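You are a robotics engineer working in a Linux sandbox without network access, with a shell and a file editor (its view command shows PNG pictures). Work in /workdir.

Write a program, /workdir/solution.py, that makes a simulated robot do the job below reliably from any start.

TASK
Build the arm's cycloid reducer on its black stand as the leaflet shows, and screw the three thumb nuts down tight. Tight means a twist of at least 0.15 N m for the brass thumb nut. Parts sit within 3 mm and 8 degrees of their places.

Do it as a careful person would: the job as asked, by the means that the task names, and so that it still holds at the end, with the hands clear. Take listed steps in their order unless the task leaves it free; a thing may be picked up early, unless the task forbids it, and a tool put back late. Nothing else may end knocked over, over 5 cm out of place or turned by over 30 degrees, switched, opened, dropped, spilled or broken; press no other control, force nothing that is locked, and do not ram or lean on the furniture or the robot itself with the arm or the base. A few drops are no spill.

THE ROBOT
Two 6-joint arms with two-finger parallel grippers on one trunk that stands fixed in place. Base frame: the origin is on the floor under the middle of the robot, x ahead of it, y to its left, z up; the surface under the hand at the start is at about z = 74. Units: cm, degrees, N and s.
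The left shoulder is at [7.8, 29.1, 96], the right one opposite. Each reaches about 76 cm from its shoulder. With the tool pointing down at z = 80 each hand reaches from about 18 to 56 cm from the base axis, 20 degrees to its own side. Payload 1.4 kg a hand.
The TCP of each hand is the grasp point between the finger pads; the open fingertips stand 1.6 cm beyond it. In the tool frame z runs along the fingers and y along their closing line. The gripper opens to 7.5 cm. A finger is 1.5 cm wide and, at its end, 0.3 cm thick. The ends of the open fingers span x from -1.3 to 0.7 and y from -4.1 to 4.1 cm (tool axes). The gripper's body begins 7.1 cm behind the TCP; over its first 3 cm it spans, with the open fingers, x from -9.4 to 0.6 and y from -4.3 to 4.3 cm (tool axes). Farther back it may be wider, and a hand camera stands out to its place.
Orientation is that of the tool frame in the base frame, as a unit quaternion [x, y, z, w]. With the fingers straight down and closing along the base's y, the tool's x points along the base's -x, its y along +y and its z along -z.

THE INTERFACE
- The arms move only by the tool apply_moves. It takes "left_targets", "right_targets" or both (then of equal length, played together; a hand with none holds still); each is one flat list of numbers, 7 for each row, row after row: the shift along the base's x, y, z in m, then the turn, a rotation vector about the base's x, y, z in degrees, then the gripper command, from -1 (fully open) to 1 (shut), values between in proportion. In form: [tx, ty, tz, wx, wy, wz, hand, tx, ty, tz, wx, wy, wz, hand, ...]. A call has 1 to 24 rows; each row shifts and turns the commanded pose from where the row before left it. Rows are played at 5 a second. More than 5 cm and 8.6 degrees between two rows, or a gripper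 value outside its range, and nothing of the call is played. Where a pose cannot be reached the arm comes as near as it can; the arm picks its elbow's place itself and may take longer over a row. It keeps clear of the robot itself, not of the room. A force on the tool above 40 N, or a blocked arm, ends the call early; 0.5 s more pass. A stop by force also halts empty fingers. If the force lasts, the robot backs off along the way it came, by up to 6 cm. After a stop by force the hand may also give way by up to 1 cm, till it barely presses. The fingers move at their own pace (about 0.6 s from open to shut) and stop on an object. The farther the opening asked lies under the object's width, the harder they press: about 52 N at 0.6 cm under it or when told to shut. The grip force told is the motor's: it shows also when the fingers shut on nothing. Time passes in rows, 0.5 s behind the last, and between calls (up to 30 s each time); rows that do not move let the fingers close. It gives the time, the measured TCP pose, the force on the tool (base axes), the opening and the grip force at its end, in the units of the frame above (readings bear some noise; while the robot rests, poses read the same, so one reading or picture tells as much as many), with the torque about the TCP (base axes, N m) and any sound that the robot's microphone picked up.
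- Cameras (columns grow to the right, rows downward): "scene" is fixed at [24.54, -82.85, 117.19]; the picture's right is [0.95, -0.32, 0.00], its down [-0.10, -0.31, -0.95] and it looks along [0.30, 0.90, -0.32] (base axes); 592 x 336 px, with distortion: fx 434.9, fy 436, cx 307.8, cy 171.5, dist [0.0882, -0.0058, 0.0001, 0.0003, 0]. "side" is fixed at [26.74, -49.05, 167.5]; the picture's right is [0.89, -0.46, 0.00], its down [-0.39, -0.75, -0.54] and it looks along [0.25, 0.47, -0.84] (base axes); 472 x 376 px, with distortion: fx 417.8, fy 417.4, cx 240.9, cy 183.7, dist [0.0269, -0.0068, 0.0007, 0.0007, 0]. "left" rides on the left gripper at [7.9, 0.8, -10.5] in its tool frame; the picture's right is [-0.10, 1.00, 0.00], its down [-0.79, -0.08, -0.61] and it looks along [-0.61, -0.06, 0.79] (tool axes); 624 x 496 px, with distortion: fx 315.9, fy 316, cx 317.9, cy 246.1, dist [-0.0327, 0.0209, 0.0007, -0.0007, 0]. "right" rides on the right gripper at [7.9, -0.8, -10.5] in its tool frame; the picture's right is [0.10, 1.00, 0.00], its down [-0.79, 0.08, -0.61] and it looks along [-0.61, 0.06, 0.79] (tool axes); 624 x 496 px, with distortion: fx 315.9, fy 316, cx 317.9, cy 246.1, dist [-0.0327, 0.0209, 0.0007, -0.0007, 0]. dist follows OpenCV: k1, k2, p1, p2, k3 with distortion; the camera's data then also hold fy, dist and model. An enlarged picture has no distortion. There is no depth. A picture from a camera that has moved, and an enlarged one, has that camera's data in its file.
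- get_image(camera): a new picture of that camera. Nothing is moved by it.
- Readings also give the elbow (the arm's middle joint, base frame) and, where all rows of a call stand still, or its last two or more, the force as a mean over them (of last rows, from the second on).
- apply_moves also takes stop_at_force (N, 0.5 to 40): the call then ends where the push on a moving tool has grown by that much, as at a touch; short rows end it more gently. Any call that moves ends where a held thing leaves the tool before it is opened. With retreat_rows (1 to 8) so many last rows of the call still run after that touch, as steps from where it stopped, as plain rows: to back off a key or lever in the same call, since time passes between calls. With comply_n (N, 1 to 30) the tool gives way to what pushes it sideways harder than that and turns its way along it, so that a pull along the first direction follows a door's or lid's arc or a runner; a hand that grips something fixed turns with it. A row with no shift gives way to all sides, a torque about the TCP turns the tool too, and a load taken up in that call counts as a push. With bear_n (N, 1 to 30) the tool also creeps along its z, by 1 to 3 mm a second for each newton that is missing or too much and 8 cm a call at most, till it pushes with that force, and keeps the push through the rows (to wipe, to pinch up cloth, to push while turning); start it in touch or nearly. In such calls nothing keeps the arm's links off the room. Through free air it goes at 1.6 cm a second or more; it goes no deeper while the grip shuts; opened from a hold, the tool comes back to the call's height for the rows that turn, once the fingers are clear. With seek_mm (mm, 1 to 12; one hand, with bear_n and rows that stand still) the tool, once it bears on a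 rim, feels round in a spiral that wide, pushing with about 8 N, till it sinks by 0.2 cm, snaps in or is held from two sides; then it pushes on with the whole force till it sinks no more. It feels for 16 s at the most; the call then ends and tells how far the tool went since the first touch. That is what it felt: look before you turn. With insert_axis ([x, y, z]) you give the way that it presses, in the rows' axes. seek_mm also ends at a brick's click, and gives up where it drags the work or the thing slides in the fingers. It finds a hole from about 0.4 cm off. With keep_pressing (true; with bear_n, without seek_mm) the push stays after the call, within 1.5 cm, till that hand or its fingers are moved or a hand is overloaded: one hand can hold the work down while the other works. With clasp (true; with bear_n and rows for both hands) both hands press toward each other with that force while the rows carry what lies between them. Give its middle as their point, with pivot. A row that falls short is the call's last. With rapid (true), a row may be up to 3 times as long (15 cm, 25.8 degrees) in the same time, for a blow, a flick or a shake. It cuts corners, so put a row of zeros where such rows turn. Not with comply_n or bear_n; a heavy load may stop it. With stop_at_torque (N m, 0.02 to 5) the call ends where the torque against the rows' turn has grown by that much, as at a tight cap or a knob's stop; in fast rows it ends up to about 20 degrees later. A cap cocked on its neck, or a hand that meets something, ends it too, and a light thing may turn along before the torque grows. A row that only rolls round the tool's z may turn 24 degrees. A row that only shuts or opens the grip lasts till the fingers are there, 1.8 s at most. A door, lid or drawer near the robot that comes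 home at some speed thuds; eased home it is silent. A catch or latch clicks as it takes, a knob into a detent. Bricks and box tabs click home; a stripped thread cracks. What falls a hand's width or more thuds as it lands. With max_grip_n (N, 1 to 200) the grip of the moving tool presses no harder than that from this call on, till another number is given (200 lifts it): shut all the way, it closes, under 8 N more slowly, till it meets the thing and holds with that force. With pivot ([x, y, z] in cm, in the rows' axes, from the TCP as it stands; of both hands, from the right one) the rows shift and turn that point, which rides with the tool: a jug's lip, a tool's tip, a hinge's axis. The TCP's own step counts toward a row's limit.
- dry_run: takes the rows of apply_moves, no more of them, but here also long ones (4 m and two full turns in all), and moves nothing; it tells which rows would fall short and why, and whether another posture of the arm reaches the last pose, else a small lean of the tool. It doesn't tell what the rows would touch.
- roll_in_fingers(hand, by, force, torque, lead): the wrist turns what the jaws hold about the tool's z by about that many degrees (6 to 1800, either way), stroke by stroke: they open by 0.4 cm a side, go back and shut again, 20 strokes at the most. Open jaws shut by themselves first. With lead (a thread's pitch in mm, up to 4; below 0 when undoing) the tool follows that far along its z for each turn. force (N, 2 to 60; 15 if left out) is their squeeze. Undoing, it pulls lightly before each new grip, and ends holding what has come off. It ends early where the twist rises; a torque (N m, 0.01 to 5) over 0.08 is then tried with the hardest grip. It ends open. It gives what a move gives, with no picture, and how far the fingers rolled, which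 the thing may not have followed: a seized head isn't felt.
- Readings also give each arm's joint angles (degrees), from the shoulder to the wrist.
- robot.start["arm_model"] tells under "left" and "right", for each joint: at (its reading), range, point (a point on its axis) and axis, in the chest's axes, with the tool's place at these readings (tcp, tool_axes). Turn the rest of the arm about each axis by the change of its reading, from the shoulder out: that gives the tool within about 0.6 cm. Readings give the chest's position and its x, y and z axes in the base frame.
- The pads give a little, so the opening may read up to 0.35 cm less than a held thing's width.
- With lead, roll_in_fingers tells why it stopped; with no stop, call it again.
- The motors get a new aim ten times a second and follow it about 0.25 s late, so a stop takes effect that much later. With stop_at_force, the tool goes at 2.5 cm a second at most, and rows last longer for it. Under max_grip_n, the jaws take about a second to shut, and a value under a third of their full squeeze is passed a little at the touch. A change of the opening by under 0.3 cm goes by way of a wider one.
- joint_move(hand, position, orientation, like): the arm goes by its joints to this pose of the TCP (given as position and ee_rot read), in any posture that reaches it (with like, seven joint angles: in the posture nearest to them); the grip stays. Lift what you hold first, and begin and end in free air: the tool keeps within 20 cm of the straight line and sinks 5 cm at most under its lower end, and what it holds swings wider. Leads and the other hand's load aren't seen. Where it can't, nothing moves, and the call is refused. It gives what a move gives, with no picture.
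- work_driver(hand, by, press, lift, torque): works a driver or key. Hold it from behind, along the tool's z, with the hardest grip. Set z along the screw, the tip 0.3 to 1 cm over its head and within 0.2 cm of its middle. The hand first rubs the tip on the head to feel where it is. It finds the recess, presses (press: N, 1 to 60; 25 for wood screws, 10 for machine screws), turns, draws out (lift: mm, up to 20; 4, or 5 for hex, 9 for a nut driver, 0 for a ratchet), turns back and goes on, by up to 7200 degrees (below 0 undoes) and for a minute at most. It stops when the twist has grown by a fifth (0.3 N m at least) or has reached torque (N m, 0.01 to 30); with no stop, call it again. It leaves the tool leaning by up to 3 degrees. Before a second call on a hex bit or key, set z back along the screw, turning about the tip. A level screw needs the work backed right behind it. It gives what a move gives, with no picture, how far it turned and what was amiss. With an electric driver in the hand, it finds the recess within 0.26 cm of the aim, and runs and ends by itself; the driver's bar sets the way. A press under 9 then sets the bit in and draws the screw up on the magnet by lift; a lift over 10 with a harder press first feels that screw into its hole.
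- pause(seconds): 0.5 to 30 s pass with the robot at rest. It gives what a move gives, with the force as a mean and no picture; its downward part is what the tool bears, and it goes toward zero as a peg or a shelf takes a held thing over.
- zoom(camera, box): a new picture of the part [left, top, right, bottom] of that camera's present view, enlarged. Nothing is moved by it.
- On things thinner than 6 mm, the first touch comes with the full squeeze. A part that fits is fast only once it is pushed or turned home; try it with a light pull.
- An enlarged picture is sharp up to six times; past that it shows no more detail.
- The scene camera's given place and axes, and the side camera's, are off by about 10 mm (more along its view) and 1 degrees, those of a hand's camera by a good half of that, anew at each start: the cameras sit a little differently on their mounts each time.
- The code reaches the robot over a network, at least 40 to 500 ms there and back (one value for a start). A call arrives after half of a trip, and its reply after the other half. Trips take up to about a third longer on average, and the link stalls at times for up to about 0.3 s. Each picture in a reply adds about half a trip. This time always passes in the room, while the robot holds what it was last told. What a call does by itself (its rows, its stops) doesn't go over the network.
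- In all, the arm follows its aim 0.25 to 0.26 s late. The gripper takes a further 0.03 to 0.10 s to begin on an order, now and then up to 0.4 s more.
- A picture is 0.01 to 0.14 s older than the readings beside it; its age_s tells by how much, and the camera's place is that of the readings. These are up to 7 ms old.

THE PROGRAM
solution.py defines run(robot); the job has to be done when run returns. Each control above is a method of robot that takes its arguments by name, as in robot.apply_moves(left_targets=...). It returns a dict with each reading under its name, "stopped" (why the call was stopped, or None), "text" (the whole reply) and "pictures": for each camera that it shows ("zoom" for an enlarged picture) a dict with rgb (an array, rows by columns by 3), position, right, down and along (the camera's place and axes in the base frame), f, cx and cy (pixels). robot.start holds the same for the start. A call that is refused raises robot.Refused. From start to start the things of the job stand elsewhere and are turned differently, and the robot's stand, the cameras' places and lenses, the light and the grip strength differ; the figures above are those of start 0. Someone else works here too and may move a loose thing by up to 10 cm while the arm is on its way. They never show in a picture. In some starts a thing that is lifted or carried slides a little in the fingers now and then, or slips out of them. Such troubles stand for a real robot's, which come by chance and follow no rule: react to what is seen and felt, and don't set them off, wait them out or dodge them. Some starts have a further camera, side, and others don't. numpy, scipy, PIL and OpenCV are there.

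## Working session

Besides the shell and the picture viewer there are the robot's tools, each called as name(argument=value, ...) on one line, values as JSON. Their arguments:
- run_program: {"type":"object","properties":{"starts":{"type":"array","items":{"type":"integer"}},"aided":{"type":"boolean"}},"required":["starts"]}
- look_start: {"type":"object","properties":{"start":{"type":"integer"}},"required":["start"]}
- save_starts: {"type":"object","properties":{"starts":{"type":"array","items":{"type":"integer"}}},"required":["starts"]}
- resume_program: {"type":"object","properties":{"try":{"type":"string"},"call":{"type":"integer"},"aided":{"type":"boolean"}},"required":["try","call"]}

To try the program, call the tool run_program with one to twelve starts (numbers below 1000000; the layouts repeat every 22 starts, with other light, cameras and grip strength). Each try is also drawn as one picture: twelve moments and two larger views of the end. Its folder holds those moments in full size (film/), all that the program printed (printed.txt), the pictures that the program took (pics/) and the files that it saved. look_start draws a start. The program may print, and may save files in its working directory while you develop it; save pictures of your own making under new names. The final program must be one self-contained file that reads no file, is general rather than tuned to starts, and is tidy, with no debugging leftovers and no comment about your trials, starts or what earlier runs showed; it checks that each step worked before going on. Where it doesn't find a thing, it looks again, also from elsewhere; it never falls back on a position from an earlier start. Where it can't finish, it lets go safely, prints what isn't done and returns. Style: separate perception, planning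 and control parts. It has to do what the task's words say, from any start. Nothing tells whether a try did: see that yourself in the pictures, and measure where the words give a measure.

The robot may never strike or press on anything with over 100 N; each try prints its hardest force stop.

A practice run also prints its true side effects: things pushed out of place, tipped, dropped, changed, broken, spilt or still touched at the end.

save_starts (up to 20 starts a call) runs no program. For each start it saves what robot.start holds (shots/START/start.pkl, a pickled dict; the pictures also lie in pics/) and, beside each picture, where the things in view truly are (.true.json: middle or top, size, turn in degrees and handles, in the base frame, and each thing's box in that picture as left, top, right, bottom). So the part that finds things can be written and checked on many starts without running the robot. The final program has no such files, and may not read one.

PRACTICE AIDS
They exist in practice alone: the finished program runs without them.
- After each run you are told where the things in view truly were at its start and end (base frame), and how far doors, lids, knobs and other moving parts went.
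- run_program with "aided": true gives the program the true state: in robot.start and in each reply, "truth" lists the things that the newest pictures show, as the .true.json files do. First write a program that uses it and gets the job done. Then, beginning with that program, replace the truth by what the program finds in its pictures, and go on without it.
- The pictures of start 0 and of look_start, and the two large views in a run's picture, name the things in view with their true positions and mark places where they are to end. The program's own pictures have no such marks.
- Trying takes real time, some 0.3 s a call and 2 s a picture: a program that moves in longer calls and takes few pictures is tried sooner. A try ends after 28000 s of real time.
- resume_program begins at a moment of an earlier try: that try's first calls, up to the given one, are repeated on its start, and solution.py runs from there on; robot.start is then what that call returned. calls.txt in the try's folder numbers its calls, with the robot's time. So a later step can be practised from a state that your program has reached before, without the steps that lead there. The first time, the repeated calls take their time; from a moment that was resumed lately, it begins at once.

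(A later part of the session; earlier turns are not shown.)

```bash
cd /workdir; cat src/36_detect.py
```

```text
class Part:
    """One part, with its pose in the base frame as it was last seen."""
    by_top = False  #dev

    def __init__(self, kind, frame, support=0.0):
        self.kind, self.frame, self.support = kind, frame, support
        self.by_top = False  # whether the fingers are to take it by its top only

    @property
    def centre(self):
        return carry(self.frame, EZ * self.kind.height / 2)

    @property
    def lying(self):
        return abs(self.frame[2, 2]) < 0.5

    @property
    def aslant(self):
        return lean(self.frame) > 6 * DEG and not self.lying

    @property
    def foot(self):
        """The point under its centre at the height of its lowest point."""
        if self.lying or self.aslant:
            return np.r_[self.centre[:2], carry(self.frame, self.kind.shape.points)[:, 2].min()]
        return self.centre - EZ * self.kind.height / 2

    @property
    def top(self):
        return 2 * self.centre - self.foot

    @property
    def spread(self):
        """How far it reaches to the sides."""
        return self.kind.size / 2 if self.lying else self.kind.radius

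    @property
    def yaw(self):
        return heading(self.frame[:, 2 if self.lying else 0])

    def settle(self, eye, level):
        """Moves it along the line of sight till it rests on that level."""
        sight = self.centre - eye
        self.frame = shifted(self.frame, sight * (level - self.foot[2]) / sight[2])


class Chart:
    """A level grid of square cells; its pictures have x along the columns and y along the rows."""

    def __init__(self, low, high, cell):
        self.low, self.cell = np.array(low[:2], float), cell
        self.places = np.stack(np.meshgrid(*(np.arange(a, b, cell) for a, b in zip(self.low, high))), -1)

    def cells(self, points):
        cells = np.round((np.asarray(points)[..., :2] - self.low) / self.cell).astype(int)
        return tuple(cells[..., axis].clip(0, self.places.shape[1 - axis] - 1) for axis in (1, 0))

    def points(self, height):
        return np.dstack([self.places, np.full(self.places.shape[:2], height)])

    def pixels(self, view, height):
        return view.project(self.points(height)).astype(np.float32)

    def annulus(self, inner, outer):
        reach = int(outer / self.cell) + 1
        radii = np.hypot(*np.mgrid[-reach:reach + 1, -reach:reach + 1]) * self.cell
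        return ((radii >= inner) & (radii <= outer)).astype(np.uint8)

    def share(self, mask, inner, outer):
        """For each cell, the share of a ring around it that the mask fills."""
        kernel = self.annulus(inner, outer).astype(np.float32)
        return cv2.filter2D(mask.astype(np.float32), -1, kernel / kernel.sum(), borderType=cv2.BORDER_CONSTANT)


def tones_of(colours):
    """Redness, blueness and lightness on a logarithmic scale."""
    red, green, blue = np.moveaxis(np.log(colours + 8), -1, 0)
    return np.stack([red - green, blue - green, green], -1)


def grey_by_table(colours):
    """Roughly the tone that steel has in a picture, from that of the table, its greenest large surface."""
    tones = tones_of(colours)
    red, blue, _ = tones.T
    greenness = -red - blue - 2 * np.maximum(red - blue, 0)
    low, high = np.percentile(greenness, [75, 92])
    return np.median(tones[(greenness >= low) & (greenness <= high)], 0) + (0.21, -0.01, 0)


def grey_by_pins(view, stand):
    """The tone of steel, from the tops of the stand's pins."""
    return np.median(tones_of(view.colours(view.project(carry(stand, PINS + PIN_TOP * EZ)))), 0)


def colour_masks(colours, grey, valid=True):
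    """Sorts pixels by their tone next to that of steel."""
    red, blue, light = np.moveaxis(tones_of(cv2.GaussianBlur(colours, (0, 0), 0.7)) - grey, -1, 0)
    warm = red - blue > 0.2
    masks = {"table": (red < -0.1) & (red > -0.45) & (np.abs(blue - 0.01) < 0.09) & (light > -0.9),
             "warm": warm, "blue": blue > 0.13,
             "white": (np.abs(red) < 0.1) & ~warm & (blue < 0.13) & (light > -0.35),
             "dark": (red > -0.17) & ~warm & (light < -0.25)}
    return {name: mask & valid for name, mask in masks.items()}


def has_colour(view, part, grey):
    """Whether the side of a part that faces up has its kind's colour."""
    kind, around = part.kind, toward(np.arange(12) * np.pi / 6)
    top = carry(part.frame, np.mean(kind.face) * around + kind.height * EZ)
    colours = view.colours(view.project([part.centre + 0.25 * around if part.lying else top]))
    return colour_masks(colours, grey)[kind.colour].mean() > 0.45


def peaks(score, floor, apart, most):
    """Rows and columns of the highest peaks of a score."""
    score, found = score.astype(np.float32), []
    while len(found) < most and score.max() > floor:
        row, column = np.unravel_index(score.argmax(), score.shape)
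        found.append((row, column))
        cv2.circle(score, (int(column), int(row)), int(apart), 0, -1)
    return found


def dark_squares(view, others):
    """Scores and places of what may be the stand: dark patches of its size with the table around them."""
    chart, level = Chart((5, -80), (90, 80), 0.5), TABLE + PLATE_HEIGHT
    colours, valid = view.colours(chart.pixels(view, level)), view.sees(chart.points(level), others)
    masks = colour_masks(colours, grey_by_table(colours[valid]), valid)
    score = chart.share(masks["dark"], 0, 8.5) * np.sqrt(chart.share(masks["table"], 12, 16).clip(0))
    score -= chart.share(masks["dark"], 11.5, 14) + (length(chart.places) > 72)
    return [(score[cell], np.r_[chart.places[cell], level]) for cell in peaks(score, 0.15, 24, 2)]


def recognise_stand(view, shape, place, others):
    """The stand's pose in a view that has it near the given place, however it is turned."""
    sight = unit(place - view.eye)
    frames = [guess for yaw in np.arange(0, 90, 3) * DEG for nod in np.array([-4, 0, 4]) * DEG
              for guess in at_depths(view, pose(turn(unit(np.cross(sight, EZ)) * nod) @ turn(EZ * yaw), place),
                                     (-3, -1.5, 0, 1.5, 3))]
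    spread = leeway(1.5, 0.1, 0.1)
    square = locate(view, shape, frames, 130, spread, others, shrink=3, keep=5).frame
    fits = [refine(view, shape, square @ upright((0, 0, 0), yaw), spread, others) for yaw in np.arange(4) * np.pi / 2]
    note("stand", [f.support for f in fits])  #dev
    return max(fits, key=lambda fit: fit.support)


def sight_stand(view, shape, stand, others):
    """Fits the stand, with what is on it, near where it is expected."""
    scale = view.focus / length(stand[:3, 3] - view.eye)
    for slack in (0.5, 1.5):
        fit = locate(view, shape, at_depths(view, stand, np.arange(-slack, slack + 0.1, 0.25)), 1.2 * slack * scale,
                     leeway(slack, 0.3 * DEG, 0.3 * DEG), others, shrink=3)
        if fit.support > 0.35:
            break
    return fit


def fit_part(view, kind, frame, slack, others=(), tilt=1 * DEG, depth=None):
    """Fits a part that lies within slack of the pose, however it is turned about its axis."""
    distance = length(frame[:3, 3] - view.eye)
    scale = view.focus / distance
    shrink = int(np.clip(round(scale / 35), 1, 3))
    depth = slack if depth is None else depth
    steps = int(depth * scale * min(kind.radius, 3) / distance / shrink + 0.5)
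    offsets = np.linspace(-depth, depth, 2 * steps + 1) if steps else [0]
    yaws = np.arange(-4, 5) * 2 * np.pi / 9 / kind.fold if kind.fold and not kind.marks else [0]
    frames = [guess for yaw in yaws for guess in at_depths(view, frame @ upright((0, 0, 0), yaw), offsets)]
    spread = leeway(max(depth, 0.2), tilt, 5 * DEG if kind.fold else 0)
    fit = locate(view, kind.core, frames, slack * scale, spread, others, shrink, keep=3)
    if kind.marks and fit.support > 0.2:
        guesses = best_turns(view, kind.marks, fit.frame, 2 * np.pi / kind.fold, others)
        turned = max((refine(view, kind.shape, guess, spread, others) for guess in guesses), key=lambda f: f.support)
        fit = Fit(turned.frame, max(fit.support, turned.support))
    return fit


def fit_held(view, part, fingers):
    """Fits a part between the fingers, where it may have slid or tipped."""
    fit = fit_part(view, part.kind, part.frame, 0.6, [fingers], tilt=0.1 * DEG)
    pinch = fingers[1] @ upright(PINCH)
    for angle in np.array([0] if fit.support > 0.5 else [0, -15, 15, -30, 30]) * DEG:
        tipped = pinch @ pose(turn(EY * angle)) @ inverse(pinch) @ part.frame
        other = fit_part(view, part.kind, tipped, 0.9, [fingers], tilt=5 * DEG)
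        fit = other if other.support > fit.support + 0.04 else fit
    return fit


class Patch:
    """What a view shows of a level surface, rectified."""

    def __init__(self, view, centre, others, grey, reach=20):
        self.view, self.level, self.others, self.grey = view, centre[2], others, grey
        self.chart = Chart(centre - reach, centre + reach, 0.07)
        pixels = self.chart.pixels(view, self.level)
        self.valid = view.shows(pixels)
        colours = view.colours(pixels)
        self.masks = colour_masks(colours, grey, self.valid)
        self.grain = edge_directions(colours) * self.valid[..., None]

    def circles(self, radius):
        """For each cell, how well edges form a circle around it."""
        reach = int(radius / self.chart.cell) + 2
        y, x = np.mgrid[-reach:reach + 1, -reach:reach + 1].astype(np.float32)
        ring = np.clip(1 - np.abs(np.hypot(x, y) - radius / self.chart.cell), 0, 1)
        ring /= ring.sum() * np.maximum(x * x + y * y, 1)
        return sum(cv2.filter2D(self.grain[..., index], -1, ring * pattern)
                   for index, pattern in enumerate((x * x - y * y, 2 * x * y)))

    def standing(self, kind):
        """Poses at which a part of this kind may stand."""
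        eye = self.view.eye
        growth = (eye[2] - self.level) / (eye[2] - self.level - kind.height)
        inner, outer = np.array(kind.face) * growth
        rims = {CAM: [outer], DISC: [inner]}.get(kind, [inner, outer])
        colour = self.chart.share(self.masks[kind.colour], inner, outer)
        score = np.mean([self.circles(rim) for rim in rims], 0) * np.clip(colour / 0.6, 0, 1)
        return [upright(np.r_[eye[:2] + (self.chart.places[cell] - eye[:2]) / growth, self.level])
                for cell in peaks(score, 0.15, outer / self.chart.cell, kind.count + 3)]

    def blobs(self, colour):
        """The middle of each blob of that colour that is as large as a small part."""
        mask = cv2.morphologyEx(self.masks[colour].astype(np.uint8), cv2.MORPH_CLOSE, self.chart.annulus(0, 0.3))
        for contour in cv2.findContours(mask, cv2.RETR_EXTERNAL, cv2.CHAIN_APPROX_SIMPLE)[0]:
            if 0.6 < cv2.contourArea(contour) * self.chart.cell ** 2 < 8:
                middle = cv2.minAreaRect(contour)[0]
                yield np.r_[self.chart.low + np.array(middle) * self.chart.cell, self.level]

    def parts(self):
        """The parts that stand or lie in view."""
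        view, others, found = self.view, self.others, []
        for kind in KINDS:
            for frame in self.standing(kind):
                fit = fit_part(view, kind, frame, 0.25, others, depth=0.3)
                found.append(Part(kind, fit.frame, fit.support))
        found = distinct(part for part in found if part.support > 0.4 and has_colour(view, part, self.grey))
        for kind in (ROLLER, SPACER):
            for middle in self.blobs(kind.colour):
                centre = view.on_level(view.project(middle), self.level + kind.radius)
                if all(length(part.centre - centre) > part.kind.radius + 0.4 or part.support < 0.55 for part in found):
                    fit = fit_leaning(view, kind, centre, 0.5, others, [90])
                    lying = Part(kind, fit.frame, fit.support)
                    found += [lying] if has_colour(view, lying, self.grey) else []
        return distinct(part for part in found if part.support > 0.45 and top_shown(view, part, others))

    def parts_with(self, kind):
        """The parts in view, with a closer search for one of this kind that may have fallen."""
        view, found = self.view, self.parts()
        best = max((part for part in found if part.kind is kind), key=lambda part: part.support, default=Fit(None, 0.43))
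        if kind not in LEANS or best.support > 0.6:
            return found
        radius, mask = min(kind.radius, 2.6), self.masks[kind.colour]
        score = self.chart.share(mask, 0, radius) - self.chart.share(mask, 1.4 * radius, 1.8 * radius)
        for cell in peaks(score, 0.1, 2 * radius / self.chart.cell, 3):
            centre = view.on_level(view.project(np.r_[self.chart.places[cell], self.level]), self.level + 1.9)
            fit = fit_leaning(view, kind, centre, 1.5, self.others, LEANS[kind])
            part = Part(kind, fit.frame, fit.support)
            note("fallen", kind.name, score[cell], fit.support, part.foot, lean(part.frame) / DEG, has_colour(view, part, self.grey), top_shown(view, part, self.others))  #dev
            if (fit.support > best.support + 0.12 and abs(part.foot[2] - self.level) < 1.5
                    and has_colour(view, part, self.grey) and top_shown(view, part, self.others)):
                return [other for other in found if other.kind is not kind] + [part]
        return found


def fit_leaning(view, kind, centre, slack, others, leans):
    """Fits a part whose axis leans, to whichever side, by about one of these angles in degrees."""
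    wide = kind in LEANS
    spins = np.arange(5) * 2 * np.pi / 5 / kind.fold if kind is DISC else [0]
    frames = [upright(centre, yaw) @ pose(turn(EY * angle)) @ upright(-EZ * kind.height / 2, spin)
              for angle in DEG * np.array(leans) for spin in spins
              for yaw in DEG * (np.arange(0, 360, 12 / np.sin(angle)) if wide else np.arange(0, 180, 7.5))]
    scale = view.focus / length(centre - view.eye)
    shrink = int(np.clip(round(scale / 35) + wide, 1, 3))
    guesses = [guess for frame in frames for guess in at_depths(view, frame, np.linspace(-0.7, 0.7, 3) * slack)]
    spread = leeway(slack, (6 * DEG, 6 * DEG if wide else DEG), 5 * DEG * (kind is DISC))
    fit = locate(view, kind.core, guesses, slack * scale, spread, others, shrink, keep=6 if wide else 3)
    if wide:  # among so many poses, one that is mostly hidden fits anything
        fit.support *= min(view.sees(carry(fit.frame, kind.core.points), others).mean() + 0.15, 1)
    return fit


def top_shown(view, part, others):
    rim = part.kind.face[1] * toward(np.arange(8) * np.pi / 4) + EZ * part.kind.height
    return view.sees(carry(part.frame, rim), others).all()


def distinct(parts):
    """Of parts that would take the same room, keeps the best supported."""
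    kept = []
    for part in sorted(parts, key=lambda part: -part.support - 0.08 * min(part.kind.radius, 2.6)):
        if all(length((part.centre - other.centre)[:2]) > 0.8 * (part.kind.width + other.kind.width) / 2
               for other in kept):
            kept.append(part)
    return kept


class Scene:
    """All that is known of the table: the stand, the parts on and around it, and the ground between them."""

    def __init__(self):
        self.stand = None
        self.eccentric = self.disc_yaw = None
        self.fitted, self.loose, self.doubtful = [], [], []
        self.shunned = []  # orientations of the hand in which the present step has failed
        self.chart = Chart((-20, -100), (110, 100), 0.4)
        self.seen, self.searched, self.bare, self.covered = np.zeros((4,) + self.chart.places.shape[:2], bool)
        self.map_ground()

    def assembly(self, *without):
        """The stand's shape with the parts that are on it; their poses are in the stand's frame."""
        shape = stand_shape()
        for part in self.fitted:
            if part not in without:
                shape.add(part.kind.shape, part.frame, edges=part.kind not in GEAR)
        return shape

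    def set_gear(self, cam_yaw, disc_yaw=None):
        """Notes how the cam and the disc are turned; left to itself, the disc meshes with the pins."""
        self.eccentric = ECCENTRICITY * toward(cam_yaw)
        self.disc_yaw = np.pi - cam_yaw / DISC.fold if disc_yaw is None else disc_yaw
        for part in self.fitted:
            if part.kind in GEAR:
                part.frame = upright(self.eccentric, self.disc_yaw if part.kind is DISC else cam_yaw)

    def seat(self, part):
        self.fitted.append(part)
        self.set_gear(heading(self.eccentric), self.disc_yaw)

    def spare(self, kind):
        return [part for part in self.loose if part.kind is kind]

    def missing(self, kind):
        return kind.count - sum(part.kind is kind for part in self.fitted + self.loose)

    def forget(self, place, radius):
        """Has the table round a place searched anew."""
        self.searched &= length(self.chart.places - place[:2]) > radius
        for part in self.loose:
            if length((part.foot - place)[:2]) < radius:
                part.support = 0.3

    def lose(self, part, radius):
        """Has a part looked for anew."""
        self.loose = [other for other in self.loose if other is not part]
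        self.forget(part.foot, radius)

    def over_stand(self, part):
        return np.abs(carry(inverse(self.stand), part.foot)[:2]).max() < 8.2

    def fixtures(self):
        return [(self.assembly(), self.stand), (Shape().block(box_corners(*BEAM)), np.eye(4))]

    def around(self, part):
        """The things that may hide a loose part."""
        return self.fixtures() + [(other.kind.shape, other.frame) for other in self.loose
                                  if other is not part and length(other.foot - part.foot) < 12]

    def take_in(self, patch, parts):
        """Notes the parts in a patch of the table, and where something else covers it."""
        explained = np.zeros(patch.valid.shape, np.uint8)
        outlines = [carry(self.stand, box_corners((-9.5, -9.5, -PLATE_HEIGHT), (9.5, 9.5, 1)))]
        for part in self.loose + parts:
            rim = (part.kind.radius + 0.5) * toward(np.arange(12) * np.pi / 6)
            outlines.append(carry(part.frame, np.vstack([rim, rim + EZ * part.kind.height])))
        for points in outlines:
            shadow = patch.view.on_level(patch.view.project(points), TABLE)[:, :2]
            if patch.view.sees(points, ()).any():
                cells = ((shadow - patch.chart.low) / patch.chart.cell).clip(-3000, 3000)
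                cv2.fillConvexPoly(explained, cv2.convexHull(cells.astype(np.int32)), 1)
        cells = patch.chart.cells(self.chart.places)
        shown = length(patch.chart.places[cells] - self.chart.places) < 0.1
        shown &= patch.view.sees(self.chart.points(TABLE), patch.others)
        self.seen |= shown
        self.searched |= self.chart.share(shown & patch.view.sees(self.chart.points(TABLE + 2.5), ()), 0, 1.6) > 0.97
        bare = shown & (patch.chart.share(patch.masks["table"], 0, 0.3)[cells] > 0.8)
        self.bare |= bare
        self.covered |= shown & ~patch.masks["table"][cells] & (explained[cells] == 0)
        for cover in (part for part in parts if part.kind is COVER):  # its clear plate would pass for a tray
            self.covered &= length(self.chart.places - cover.foot[:2]) > COVER.radius + 1.5
        self.map_ground()
        empty = self.chart.share(bare, 0, 2) > 0.98
        tray = self.chart.share(self.ground > TABLE, 1.5, 3) > 0.3
        for part in parts:
            part.settle(patch.view.eye, TABLE + TRAY_HEIGHT * tray[self.chart.cells(part.foot)])
        parts = distinct(parts + [part for part in self.loose + self.doubtful if not empty[self.chart.cells(part.foot)]])
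        self.doubtful = [part for part in parts if self.beyond[self.chart.cells(part.foot)]]
        self.loose = [part for part in parts if part not in self.doubtful]

    def map_ground(self):
        """Sets the ground's height. An island in the bare table is flat like a tray; what lies beyond may be tall."""
        def opened(mask, radius):
            return cv2.morphologyEx(mask.astype(np.uint8), cv2.MORPH_OPEN, self.chart.annulus(0, radius))

        distances = length(self.chart.places) - (50 if self.stand is None else length(self.stand[:2, 3]))
        unknown = ~self.seen & (distances > 15)
        _, labels = cv2.connectedComponents(opened((self.seen & ~self.bare & (distances > 0)) | unknown, 5.5))
        self.beyond = (self.chart.share(labels == labels[-1, -1], 0, 2) > 0.01) & ~self.bare
        covered = opened((self.covered & ~self.bare) | unknown, 0.9)
        depth = cv2.distanceTransform(self.beyond.astype(np.uint8), cv2.DIST_L2, 3) * self.chart.cell
        self.ground = TABLE + np.where(self.beyond & ((covered > 0) | (depth > 5)),
                                       np.minimum(6 + 2 * depth, 28), covered * TRAY_HEIGHT)
```

```bash
cd /workdir; cat src/40_plan.py
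```

```text
# ======================================================================================
# Planning
# ======================================================================================

TILTS = np.arange(-32, 69, 2) * DEG
YAWS = np.arange(42) * 2 * np.pi / 42 - np.pi / 2
HAND_AXES = np.array([[hand_axes(yaw, tilt) for yaw in YAWS] for tilt in TILTS])
ROLLED_AXES = {side: np.array([hand_axes(0, tilt * DEG, side * roll * DEG)
                               for tilt in range(20, 79, 2) for roll in range(0, 103, 6)]) for side in (1, -1)}


class Seat:
    """A place on the stand for a part of one kind; heights are those of the part's underside.

    entry: the height at which the part meets what it has to slip over. release: the height at which
    the fingers let go. slack: how far off its place it may be as it enters.
    """

    def __init__(self, kind, place, yaw, entry, slack, release=None):
        self.kind, self.frame, self.entry, self.slack = kind, upright(place, yaw), entry, slack
        self.height = self.frame[2, 3]
        self.release = self.height if release is None else release

    def at(self, height):
        return shifted(self.frame, EZ * (height - self.height))


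def open_seats(scene):
    """The seats that are still empty, in the leaflet's order.

    The rollers begin where they turn the disc into mesh most easily; the studs are taken from the far side.
    """
    eccentric, disc_yaw = scene.eccentric, scene.disc_yaw
    pins = sorted(PINS, key=lambda pin: abs(abs(wrap(heading(pin) - heading(eccentric))) - 62 * DEG))
    studs = sorted(STUDS, key=lambda stud: -length(carry(scene.stand, stud)))
    seats = [Seat(CAM, eccentric, heading(eccentric), SPIGOT_TOP, 0.1),
             Seat(SMALL_BEARING, eccentric, 0, CAM.height, 0.07),
             Seat(DISC, eccentric, disc_yaw, SMALL_BEARING.height, 0.09, release=0.4),
             *(Seat(ROLLER, pin, 0, PIN_TOP, 0.1, release=0.55) for pin in pins),
             Seat(FLANGE, 0.265 * EZ, disc_yaw, 1.565, 0.11),
             Seat(LARGE_BEARING, 1.4 * EZ, 0, 4.565, 0.12, release=1.6),
             *(Seat(SPACER, stud, 0, STUD_TOP, 0.11) for stud in studs),
             Seat(COVER, SPACER.height * EZ, 0, STUD_TOP, 0.11),
             *(Seat(NUT, stud + THREAD_START * EZ, 0, STUD_TOP, 0.09) for stud in studs)]
    return [seat for seat in seats
            if not any(part.kind is seat.kind and length(part.foot - seat.frame[:3, 3]) < 1 for part in scene.fitted)]


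class Obstacles:
    """What the hand has to keep off: upright boxes with rounded corners, on a map of the ground's height."""

    def __init__(self, scene, *without):
        self.chart, self.ground, self.shunned = scene.chart, scene.ground, scene.shunned
        boxes = [(*BEAM.mean(0)[:2], 0, *(BEAM[1] - BEAM[0])[:2] / 2 - 0.5, 0.5, BEAM[1, 2])]
        boxes += [(6, y, 0, 0, 0, 6, 100) for y in (30, -30)]
        shape = Shape()
        if scene.stand is not None:
            shape.add(scene.assembly(*without), scene.stand, edges=False)
            boxes += [(*scene.stand[:2, 3], heading(scene.stand[:, 0]), half, half, 0.5, top)
                      for half, top in ((7.4, TABLE + PLATE_HEIGHT), (8.2, TABLE + 0.7))]
        for part in scene.loose:
            if part not in without and part.lying:
                boxes.append((*part.foot[:2], part.yaw, part.kind.height / 2 - 0.3, part.kind.radius - 0.3, 0.3,
                              part.foot[2] + 2 * part.kind.radius))
            elif part not in without:
                shape.add(part.kind.shape, upright(part.foot, part.yaw), edges=False)
        columns = np.unique(shape.tubes[:, [0, 1, 3, 5]], axis=0)
        self.boxes = np.array(boxes + [(x, y, 0, 0, 0, radius, top) for x, y, radius, top in columns])

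    def _near(self, points, reach):
        """For each box, the points within reach of it, how far beside it they are and how far above."""
        low, high = points.min(0) - reach, points.max(0) + reach
        for x, y, yaw, half_x, half_y, radius, top in self.boxes:
            size = np.hypot(half_x, half_y) + radius
            if top > low[2] and low[0] - size < x < high[0] + size and low[1] - size < y < high[1] + size:
                index = np.nonzero(points[:, 2] < top + reach)[0]
                local = np.abs((points[index, :2] - (x, y)) @ turn(EZ * yaw)[:2, :2]) - (half_x, half_y)
                yield index, length(local.clip(0)) + local.max(1).clip(None, 0) - radius, points[index, 2] - top

    def clearance(self, points, ground=True):
        flat = points.reshape(-1, 3)
        free = flat[:, 2] - ground * self.ground[self.chart.cells(flat)]
        for index, beside, above in self._near(flat, 2):
            free[index] = np.minimum(free[index], np.maximum(beside, above))
        return free.reshape(points.shape[:-1])

    def intrusion(self, centres, radii):
        """How deep each ball reaches into a box; a thin post may pass between the points of a skin, but not this."""
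        flat, gaps = centres.reshape(-1, 3), np.full(centres.size // 3, np.inf)
        for index, beside, above in self._near(flat, radii.max()):
            gaps[index] = np.minimum(gaps[index], np.hypot(beside.clip(0), above.clip(0)))
        return (radii - gaps.reshape(centres.shape[:-1])).clip(0)

    def lift(self, points, margin):
        """How far each point has to rise to pass over everything by the margin."""
        flat = points.reshape(-1, 3)
        free = flat[:, 2] - self.ground[self.chart.cells(flat)]
        by_beam = length(flat[:, :2] - flat[:, :2].clip(*BEAM[:, :2])) < 4.5
        free[by_beam] = np.minimum(free, flat[:, 2] - BEAM[1, 2] - 2.5)[by_beam]
        for index, beside, above in self._near(flat, margin):
            free[index] = np.minimum(free[index], np.where(beside < margin, above, np.inf))
        return np.maximum(margin - free, 0).reshape(points.shape[:-1])


def poses_of(axes, places):
    tools = np.zeros(axes.shape[:-2] + (4, 4))
    tools[..., :3, :3], tools[..., :3, 3], tools[..., 3, 3] = axes, places, 1
    return tools


def swept(tools, points):
    """Points of the tool's frame at each of several poses."""
    return points @ np.swapaxes(tools[..., :3, :3], -1, -2) + tools[..., None, :3, 3]


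def grasps(part):
    """The tool poses, by tilt and yaw, that pinch a part where it is.

    A hand that lies flat to reach far takes the part higher up and nearer, to keep its camera off the table.
    """
    kind, axes = part.kind, turn(EZ * part.yaw) @ HAND_AXES
    flat = ((TILTS - 48 * DEG) / (10 * DEG)).clip(0, 1)
    heights = kind.grip_height + flat * min(kind.height - kind.grip_height - 0.7, 1)
    setbacks = flat * min(0.1 * kind.width, 0.4)
    if part.lying:
        heights, setbacks = np.full(len(TILTS), max(kind.width / 2 - 0.65, 0.2)), 0.25 * kind.height * np.sign(TILTS)
    elif part.by_top:
        heights = np.full(len(TILTS), min(kind.height - 0.55, kind.grip_height + 1.1))
    lowest_tip = (axes[..., 2, :] @ (FINGERTIP - PINCH).T).min(-1, keepdims=True)
    pinch = part.foot + EZ * (heights[:, None, None] - lowest_tip) - setbacks[:, None, None] * toward(part.yaw + YAWS)
    tools = poses_of(axes, pinch - axes @ PINCH)
    return part.frame @ inverse(upright(part.foot, part.yaw)) @ tools if part.aslant else tools


def opening_for(kind, by_top=False):
    return min(kind.width + (1.0 if by_top else 1.6), WIDEST)


def stretch_costs(joints):
    elbow = -joints[..., 2] / DEG
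    return 1.5 * (elbow / 30 - 1).clip(0) ** 2 + ((elbow - 50) / 6).clip(0) ** 2 + ((elbow - 56) / 3).clip(0) ** 2


def off_body(points):
    """How far points are from the robot's own body."""
    return np.min([length(points - points.clip(*box)) for box in (BEAM, TRUNK)], 0)


def posture_costs(model, tools, obstacles, gap, watched=PINCH):
    """How awkward each tool pose is, with the camera watching a point of the tool's frame."""
    joints = model.rough_joints(tools)
    room = model.kinematics.room(joints)
    costs, usable = np.full(room.shape, np.inf), room > 3 * DEG
    if usable.any():
        points, berths = hand_points(gap, model.mount)
        skin = swept(tools[usable], points)
        intrusion = obstacles.intrusion(swept(tools[usable], HAND_BULK[:, :3]), HAND_BULK[:, 3])
        shortfall = np.c_[berths - obstacles.clearance(skin), intrusion].max(-1)
        crowded = (4 - off_body(skin[:, ::3]).min(-1)).clip(0)
        sight_line = np.linspace(watched, model.mount[:3, 3], 24)[2:]
        blocked = obstacles.clearance(swept(tools[usable], sight_line)).min(-1) < 0.3
        cramped = (1 - room[usable] / (20 * DEG)).clip(0)
        twisted = length(joints[usable][:, 4:] / (60 * DEG, 80 * DEG))
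        costs[usable] = (40 * shortfall + 0.5 * crowded ** 2 + 2 * blocked + 3 * cramped ** 2 + twisted ** 2
                         + stretch_costs(joints[usable]))
    for axes in obstacles.shunned:
        costs += 1.5 * np.exp(-((tools[..., :3, :3] - axes) ** 2).sum((-1, -2)) / (25 * DEG) ** 2)
    return costs


def grasp_costs(model, part, obstacles, gap):
    tools = grasps(part)
    costs = posture_costs(model, tools, obstacles, gap) + ((TILTS[:, None] - 14 * DEG) / (35 * DEG)) ** 2
    raised = model.rough_joints(upright(5 * EZ) @ tools)
    costs += np.where(model.kinematics.room(raised) > 3 * DEG, stretch_costs(raised), np.inf)
    if part.lying:
        askew = np.abs(wrap(YAWS - np.pi * (TILTS[:, None] > 0), 2 * np.pi if part.kind is FLANGE else np.pi))
        costs[TILTS == 0] = np.inf
        costs += np.where(askew < 25 * DEG, (askew / (8 * DEG)) ** 2, np.inf)
    elif part.kind is DISC:
        costs[:, np.arange(len(YAWS)) % 3 > 0] = np.inf
    return costs


def pick_costs(models, part, obstacles, by_top=False):
    """For each hand, the costs of the grasps of a loose part. One that is hemmed in is taken by its top."""
    def costs(high):
        part.by_top = high
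        return {hand: grasp_costs(model, part, obstacles, opening_for(part.kind, high)) + 4 * (high and not by_top)
                for hand, model in models.items()}

    roomy = costs(by_top)
    tight = costs(True) if np.min(list(roomy.values())) > 7 else roomy
    part.by_top = by_top or np.min(list(tight.values())) < np.min(list(roomy.values()))
    return tight if part.by_top else roomy


def least_cost(models, part, obstacles):
    return min(grasp_costs(model, part, obstacles, opening_for(part.kind)).min() for model in models.values())


def seat_costs(models, scene, seat):
    """Each hand's costs of the grasps at a seat. The flange is held more aslant, so that the camera sees its pins."""
    part = Part(seat.kind, scene.stand @ seat.at(seat.release))
    least, most = DEG * np.array((28, 34) if seat.kind is FLANGE else (4, 26))
    off_tilt = (TILTS - TILTS.clip(least, most))[:, None] / ((5 if seat.kind is FLANGE else 9) * DEG)
    return {hand: grasp_costs(model, part, Obstacles(scene), seat.kind.width + 0.7)
            + np.minimum(off_tilt ** 2, 2 * abs(off_tilt)) for hand, model in models.items()}


def carry_costs(first, last, fold):
    """Costs of taking a part with one grasp and leaving it with another, by its turn, the tilt and the first yaw."""
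    count = len(YAWS)
    period = count // (fold or count)
    last = np.tile(last.reshape(len(last), -1, period).min(1), count // period)
    return np.array([first + np.roll(last, -turns, 1) for turns in range(period)])


class Carry:
    """One move of a part by one hand.

    grasp: the tool's pose as it takes the part. spot: where the part is set down, with the tool's axes there.
    push: the part's way, if it is slid along the table. raking: the costs of the flange's grasps, if that slides it.
    """

    def __init__(self, cost, part, hand=None, grasp=None, spot=None, push=None, raking=None):
        self.cost, self.part, self.hand, self.grasp = cost, part, hand, grasp
        self.spot, self.push, self.raking = spot, push, raking

    def __lt__(self, other):
        return self.cost < other.cost


def free_spots(scene, obstacles, kind, bases, count=3):
    """Bare places on the table, handy to arms that stand at the given bases."""
    places = scene.chart.places
    level = np.dstack([places, np.full(places.shape[:2], TABLE + 0.5)])
    free = scene.bare.copy()
    free[free] = obstacles.clearance(level[free]) > 0.2
    room = cv2.distanceTransform(free.astype(np.uint8), cv2.DIST_L2, 5) * scene.chart.cell - kind.radius
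    score = 100 + 2 * np.minimum(room, 4.5) - sum(((length(places - base[:2]) - 42) / 7) ** 2 for base in bases)
    return [np.r_[places[cell], TABLE] for cell in peaks(score * (room > 1.5), 1, 4 / scene.chart.cell, count)]


def plan_carry(models, scene, parts, placing, direct=True, by_top=False):
    """The best next carry that gets one of the parts into a hand, or closer to it.

    placing: each hand's costs of the grasps where the part is wanted. Unless direct, it is only brought closer.
    """
    picking = {(part, hand): costs for part in parts
               for hand, costs in pick_costs(models, part, Obstacles(scene, part), by_top).items()}
    options = [Carry(np.inf, parts[0])]
    for part, hand in picking:
        if direct and hand in placing and not part.lying:
            costs = carry_costs(picking[part, hand], placing[hand], part.kind.fold)[0]
            options.append(Carry(costs.min(), part, hand, grasps(part)[np.unravel_index(costs.argmin(), costs.shape)]))
    detour = 3.0
    part = min(picking, key=lambda key: picking[key].min() + 5 * key[0].lying)[0]
    easiest = min(picking[part, hand].min() for hand in models)
    if easiest > 13:
        slide = plan_push(models, scene, part, plan_rake(models, scene, part, Carry(min(easiest - 6, 60), part)))
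        note("plan slide", part.kind.name, part.foot, easiest, slide.cost, slide.hand, slide.push, slide.raking is not None)  #dev
        if slide.hand:
            return slide
    for hands in itertools.product(models, placing):
        if picking[part, hands[0]].min() + placing[hands[1]].min() + detour < min(options).cost:
            options += relays(models, scene, part, hands, picking[part, hands[0]] + detour, placing[hands[1]])
    note("plan", part.kind.name, [(o.hand, o.cost, o.spot is not None) for o in sorted(options)[:3]], [(h, c.min()) for h, c in placing.items()])  #dev
    return min(options)


def plan_fetch(models, scene):
    """The next carry that brings up a part which the finished reducer would stand in the way of."""
    seats, finished = open_seats(scene), copy.copy(scene)
    finished.loose, finished.fitted = [], [Part(seat.kind, seat.frame) for seat in seats]
    hindrance, options = Obstacles(finished), [Carry(np.inf, None)]
    for kind, seat in {seat.kind: seat for seat in seats}.items():
        remote = [part for part in sorted(scene.spare(kind), key=lambda part: -part.support)[:kind.count]
                  if length(part.foot[:2]) > length(scene.stand[:2, 3]) and least_cost(models, part, hindrance) > 7]
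        if remote:
            options.append(plan_carry(models, scene, remote, seat_costs(models, scene, seat), direct=False))
    return min(options)


def tippings(part):
    """By how many steps the hand may tilt with a part, and a toll for the lean that the part is left with."""
    if not part.lying:
        return [(0, 0)]
    counts = (42, 45, 48) if part.kind is FLANGE else (40, 43)
    return [(0, 12)] + [(side * count, (counts[-1] - count) / 4) for count in counts for side in (1, -1)]


def relays(models, scene, part, hands, picking, placing):
    """Carries by the first hand to spots from which the second can take the part to its seat.

    A part that lies on its side is stood up on the way by tilting the hand, or else laid down where that is easier.
    """
    kind, obstacles = part.kind, Obstacles(scene, part)
    for spot in free_spots(scene, obstacles, kind, [models[hand].kinematics.base for hand in hands]):
        standing = Part(kind, upright(spot))
        tools = grasps(standing)
        leaving, taking = (posture_costs(models[hand], tools, obstacles, opening_for(kind)) for hand in hands)
        onward = carry_costs(placing, taking, kind.fold).min((1, 2), keepdims=True)
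        for tipping, toll in tippings(part):
            tilts = np.arange(len(TILTS)) + tipping
            tipped = np.where(((tilts >= 0) & (tilts < len(TILTS)))[:, None], np.roll(leaving, -tipping, 0), np.inf)
            costs = carry_costs(picking, tipped, kind.fold) + onward + toll
            if np.isfinite(costs.min()):
                turns, tilt, yaw = np.unravel_index(costs.argmin(), costs.shape)
                yaws = (yaw + np.arange(turns, len(YAWS), len(costs))) % len(YAWS)
                axes = tools[tilt + tipping, yaws[tipped[tilt, yaws].argmin()], :3, :3]
                yield Carry(costs.min(), part, hands[0], grasps(part)[tilt, yaw], pose(axes, spot))


def slides(models, hand, obstacles, part, tools, way, gap, watched, sweeper, bound):
    """Shifts of a part along a way, and the costs of making them with each tool pose, as far as these may stay
    under the bound. The sweeper is the widest part that moves."""
    rim = sweeper.foot + sweeper.spread * toward(YAWS) + 0.5 * EZ
    costs, toll = posture_costs(models[hand], tools, obstacles, gap, watched), 0
    for shift in np.outer(range(2, 13, 2), way):
        toll += 0.3 + 6 * (obstacles.clearance(rim + shift).min() < 0.1)
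        live = costs + toll < bound
        if not live.any():
            break
        further = posture_costs(models[hand], upright(shift) @ tools[live], obstacles, gap, watched)
        costs[live] = np.maximum(costs[live], further)
        yield shift, costs + toll + least_cost(models, Part(part.kind, shifted(part.frame, shift)), obstacles) / 2


def plan_push(models, scene, part, best):
    """How the lower finger of the open, rolled hand sweeps a part to where it can be pinched, if that beats the best."""
    obstacles = Obstacles(scene, part)
    radius = part.spread if part.lying else part.kind.width / 2
    waist = part.foot + min(part.top[2] - part.foot[2] - 0.6, 1.5 if part.kind is COVER else 0.85) * EZ
    for swing, side, hand in itertools.product(sorted(range(-66, 67, 6), key=abs), (1, -1), models):
        yaw = heading(part.foot - models[hand].kinematics.base) + swing * DEG
        way, corner = toward(yaw + side * np.pi / 2), FINGERTIP[0] - side * WIDEST / 2 * EY
        axes = turn(EZ * yaw) @ ROLLED_AXES[side]
        tools = poses_of(axes, waist + radius * (0.3 * toward(yaw) - way) - axes @ corner)
        for shift, costs in slides(models, hand, obstacles, part, tools, way, WIDEST, corner, part, best.cost):
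            best = min(best, Carry(costs.min(), part, hand, tools[costs.argmin()], push=shift))
    return best


def cage_for(scene, part):
    """The flange as it stands over a small part with its pins round it, as far from the stand as they allow."""
    local, slack = carry(inverse(scene.stand), part.foot), max(1.6 - part.spread, 0)
    side = np.abs(local[:2]).argmax()
    outward = np.sign(local[side]) * scene.stand[:3, side]
    cage = Part(FLANGE, upright(part.top - 0.8 * EZ + np.clip(11.5 - abs(local[side]), 0, slack) * outward))
    cage.by_top = True
    return cage


def plan_rake(models, scene, part, best):
    """How the flange, set over a small part, draws it to where it can be pinched, if that beats the best."""
    if part.spread > 1.4 or not scene.spare(FLANGE):
        return best
    obstacles, cage = Obstacles(scene, part, *scene.spare(FLANGE)), cage_for(scene, part)
    tools, effort = grasps(cage), 7 + 8 * (part.spread < 0.7)  # a slim part may slip out between the pins
    for way, hand in itertools.product(toward(YAWS[::2]), models):
        for shift, costs in slides(models, hand, obstacles, part, tools, way, FLANGE.width, PINCH, cage,
                                   best.cost - effort):
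            grasp = tools[np.unravel_index(costs.argmin(), costs.shape)]
            best = min(best, Carry(costs.min() + effort, part, hand, grasp, push=shift, raking=costs))
    return best


def in_sight(model, obstacles, part, tool):
    """The share of a part's top that the hand's camera sees past the obstacles."""
    rim = part.top + min(part.kind.radius, 1) * toward(YAWS[::7])
    camera = tool @ model.mount
    local = carry(inverse(camera), rim)
    framed = (np.abs(local[:, :2]) < (LENS[2] / 2 - 25) / LENS[0] * local[:, 2:]).all(1)
    return (framed & (obstacles.clearance(np.linspace(rim, camera[:3, 3], 60)[2:]) > 0).all(0)).mean()


def over(part, grasp):
    """The pose above a grasp at which the fingers clear the part."""
    return shifted(grasp, EZ * (max(part.kind.height - part.kind.grip_height, 1.2) + 2.2))


def lookout(model, obstacles, part, grasp):
    """The lowest pose over a grasp from which the camera sees the part, or else one with the wrist rolled."""
    outward = toward(heading(part.foot - model.kinematics.base))
    for extra in range(0, 11, 2):
        tool = shifted(over(part, grasp), extra * (EZ + 0.25 * outward))
        joints = model.joints(tool)
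        easy = model.kinematics.room(joints) > 0 and stretch(joints) < stretch(model.joints(grasp)) + 10
        if easy and in_sight(model, obstacles, part, tool) > 0.7:
            return tool
    views = [viewpoint(model, obstacles, part.centre, distance, 20 * DEG, roll=roll * DEG)
             for distance in (20, 25, 30) for roll in (-90, -45, 0, 45, 90)]
    return min(views, key=lambda view: view[0] - 30 * in_sight(model, obstacles, part, view[1]))[1]


def resting_spot(model, scene, tool, load):
    """Where and how the hand can set down what it holds without tilting it."""
    obstacles, options = Obstacles(scene), []
    for spot in free_spots(scene, obstacles, load.kind, [model.kinematics.base]):
        tools = np.array([upright(spot, yaw) for yaw in YAWS]) @ shifted(tool, -Part(load.kind, tool @ load.frame).foot)
        costs = posture_costs(model, tools, obstacles, opening_for(load.kind))
        options.append((costs.min(), pose(tools[costs.argmin(), :3, :3], spot)))
    if not options:
        raise Setback("there is no free place on the table")
    return min(options, key=lambda option: option[0])[1]


def best_turn(model, obstacles, load, frames, count):
    """Of so many even turns of a held part about its axis, the one that suits the arm at all of these poses."""
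    turns = np.array([upright((0, 0, 0), yaw) for yaw in np.arange(count) * 2 * np.pi / count])
    costs = sum(posture_costs(model, frame @ turns @ inverse(load.frame), obstacles, load.kind.width + 0.7)
                for frame in frames)
    note("best turn", costs.min() / len(frames))  #dev
    if not np.isfinite(costs.min()):
        raise Setback("the place is out of reach with this grasp")
    return turns[costs.argmin()]


def plan_stroke(models, scene, nut):
    """The hand and the run of tool poses, about the origin, that best turn a nut clockwise on its stud."""
    seated, options = Part(NUT, scene.stand @ upright(np.r_[nut.foot[:2], THREAD_END])), []
    for hand, model in models.items():
        costs = grasp_costs(model, seated, Obstacles(scene, nut), opening_for(NUT))
        gains = np.where(costs < 6, 4.5 - costs, -1000)
        totals = np.cumsum([np.roll(gains, step, 1) for step in range(24)], 0)
        steps, tilt, first = np.unravel_index(totals.argmax(), totals.shape)
        options.append((totals.max(), hand, upright(-seated.foot) @ grasps(seated)[tilt, first - np.arange(steps + 1)]))
        note("stroke", hand, totals.max(), steps, TILTS[tilt] / DEG)  #dev
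    return max(options, key=lambda option: option[0])[1:]


def viewpoint(model, obstacles, target, distance, tilt=5 * DEG, swing=0.0, roll=0.0):
    """Cost and tool pose of a view of the target over the fingers, as near to the wish as the arm allows."""
    ray = unit(np.array([0, (105 - LENS[1][1]) / LENS[0], 1]))
    watched = carry(model.mount, distance * ray)
    tilts, swings = np.arange(-20, 56, 5) * DEG, np.arange(-60, 61, 15) * DEG
    bearing = heading(target - model.kinematics.base)
    axes = np.array([[hand_axes(bearing + s, t, roll) for s in swings] for t in tilts])
    tools = poses_of(axes, target - axes @ watched)
    costs = posture_costs(model, tools, obstacles, WIDEST, watched)
    costs += ((tilts[:, None] - tilt) / (12 * DEG)) ** 2 + ((swings - swing) / (25 * DEG)) ** 2
    costs += 3 * obstacles.lift(swept(tools, hand_points(WIDEST, model.mount)[0]), 2).max(-1)
    return costs.min(), tools[np.unravel_index(costs.argmin(), costs.shape)]


def route(model, obstacles, start, goal, points, margin):
    """Legs of joint angles (up, across, down) that take points of the tool's frame over all obstacles."""
    path = np.linspace(start, goal, int(np.abs(goal - start).max() / (3 * DEG)) + 2)
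    tools = np.array([model.tool(joints) for joints in path])
    lifts = obstacles.lift(swept(tools, points), margin).max(1).clip(0, 20)
    lifts = np.minimum(np.maximum.accumulate(np.r_[lifts[1:], 0].clip(lifts)),
                       np.maximum.accumulate(np.r_[0, lifts[:-1]].clip(lifts)[::-1])[::-1])
    raised = np.array([model.joints(shifted(tool, EZ * lift)) for tool, lift in zip(tools, lifts)])
    if model.kinematics.room(raised).min() < DEG:
        offsets = tools[:, :3, 3] - model.kinematics.base
        span = np.hypot(length(offsets[:, :2]) - 2, offsets[:, 2])
        angles = np.arcsin(((offsets[:, 2] + 1.3 * lifts) / span).clip(-1, 1)) - np.arcsin(offsets[:, 2] / span)
        raised = path - np.outer(angles, np.eye(6)[1])
    return [raised[:1]] * int(lifts[0] > 0.3) + [raised[1:]] + [path[-1:]] * int(lifts[-1] > 0)


def stretch(joints):
    """How many rows the elbow takes to straighten that far; near its end the arm sways unless it goes slowly."""
    return ((-np.asarray(joints)[..., 2] / DEG - 35) / 4.5).clip(0) ** 2


def paced(kinematics, waypoints, pace):
    """Joint angles row by row along the waypoints, starting and ending gently."""
    tools = [kinematics.forward(joints) for joints in waypoints]
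    steps = np.array([difference(*pair) for pair in zip(tools, tools[1:])])
    rows = np.max([length(steps[:, :3]) / 4, length(steps[:, 3:]) / (6.5 * DEG),
                   np.abs(np.diff(waypoints, axis=0)).max(1) / (10 * DEG)], 0) / pace + 1e-6
    rows = np.maximum(rows, np.abs(np.diff(stretch(waypoints))))
    count = int(np.ceil(rows.sum() + 1.2))
    speeds = np.minimum(0.4 * np.minimum(np.arange(count) + 1, count - np.arange(count)) ** 2, 1)
    progress = np.cumsum(speeds) / speeds.sum() * rows.sum()
    return np.array([np.interp(progress, np.r_[0, np.cumsum(rows)], column) for column in np.transpose(waypoints)]).T
```

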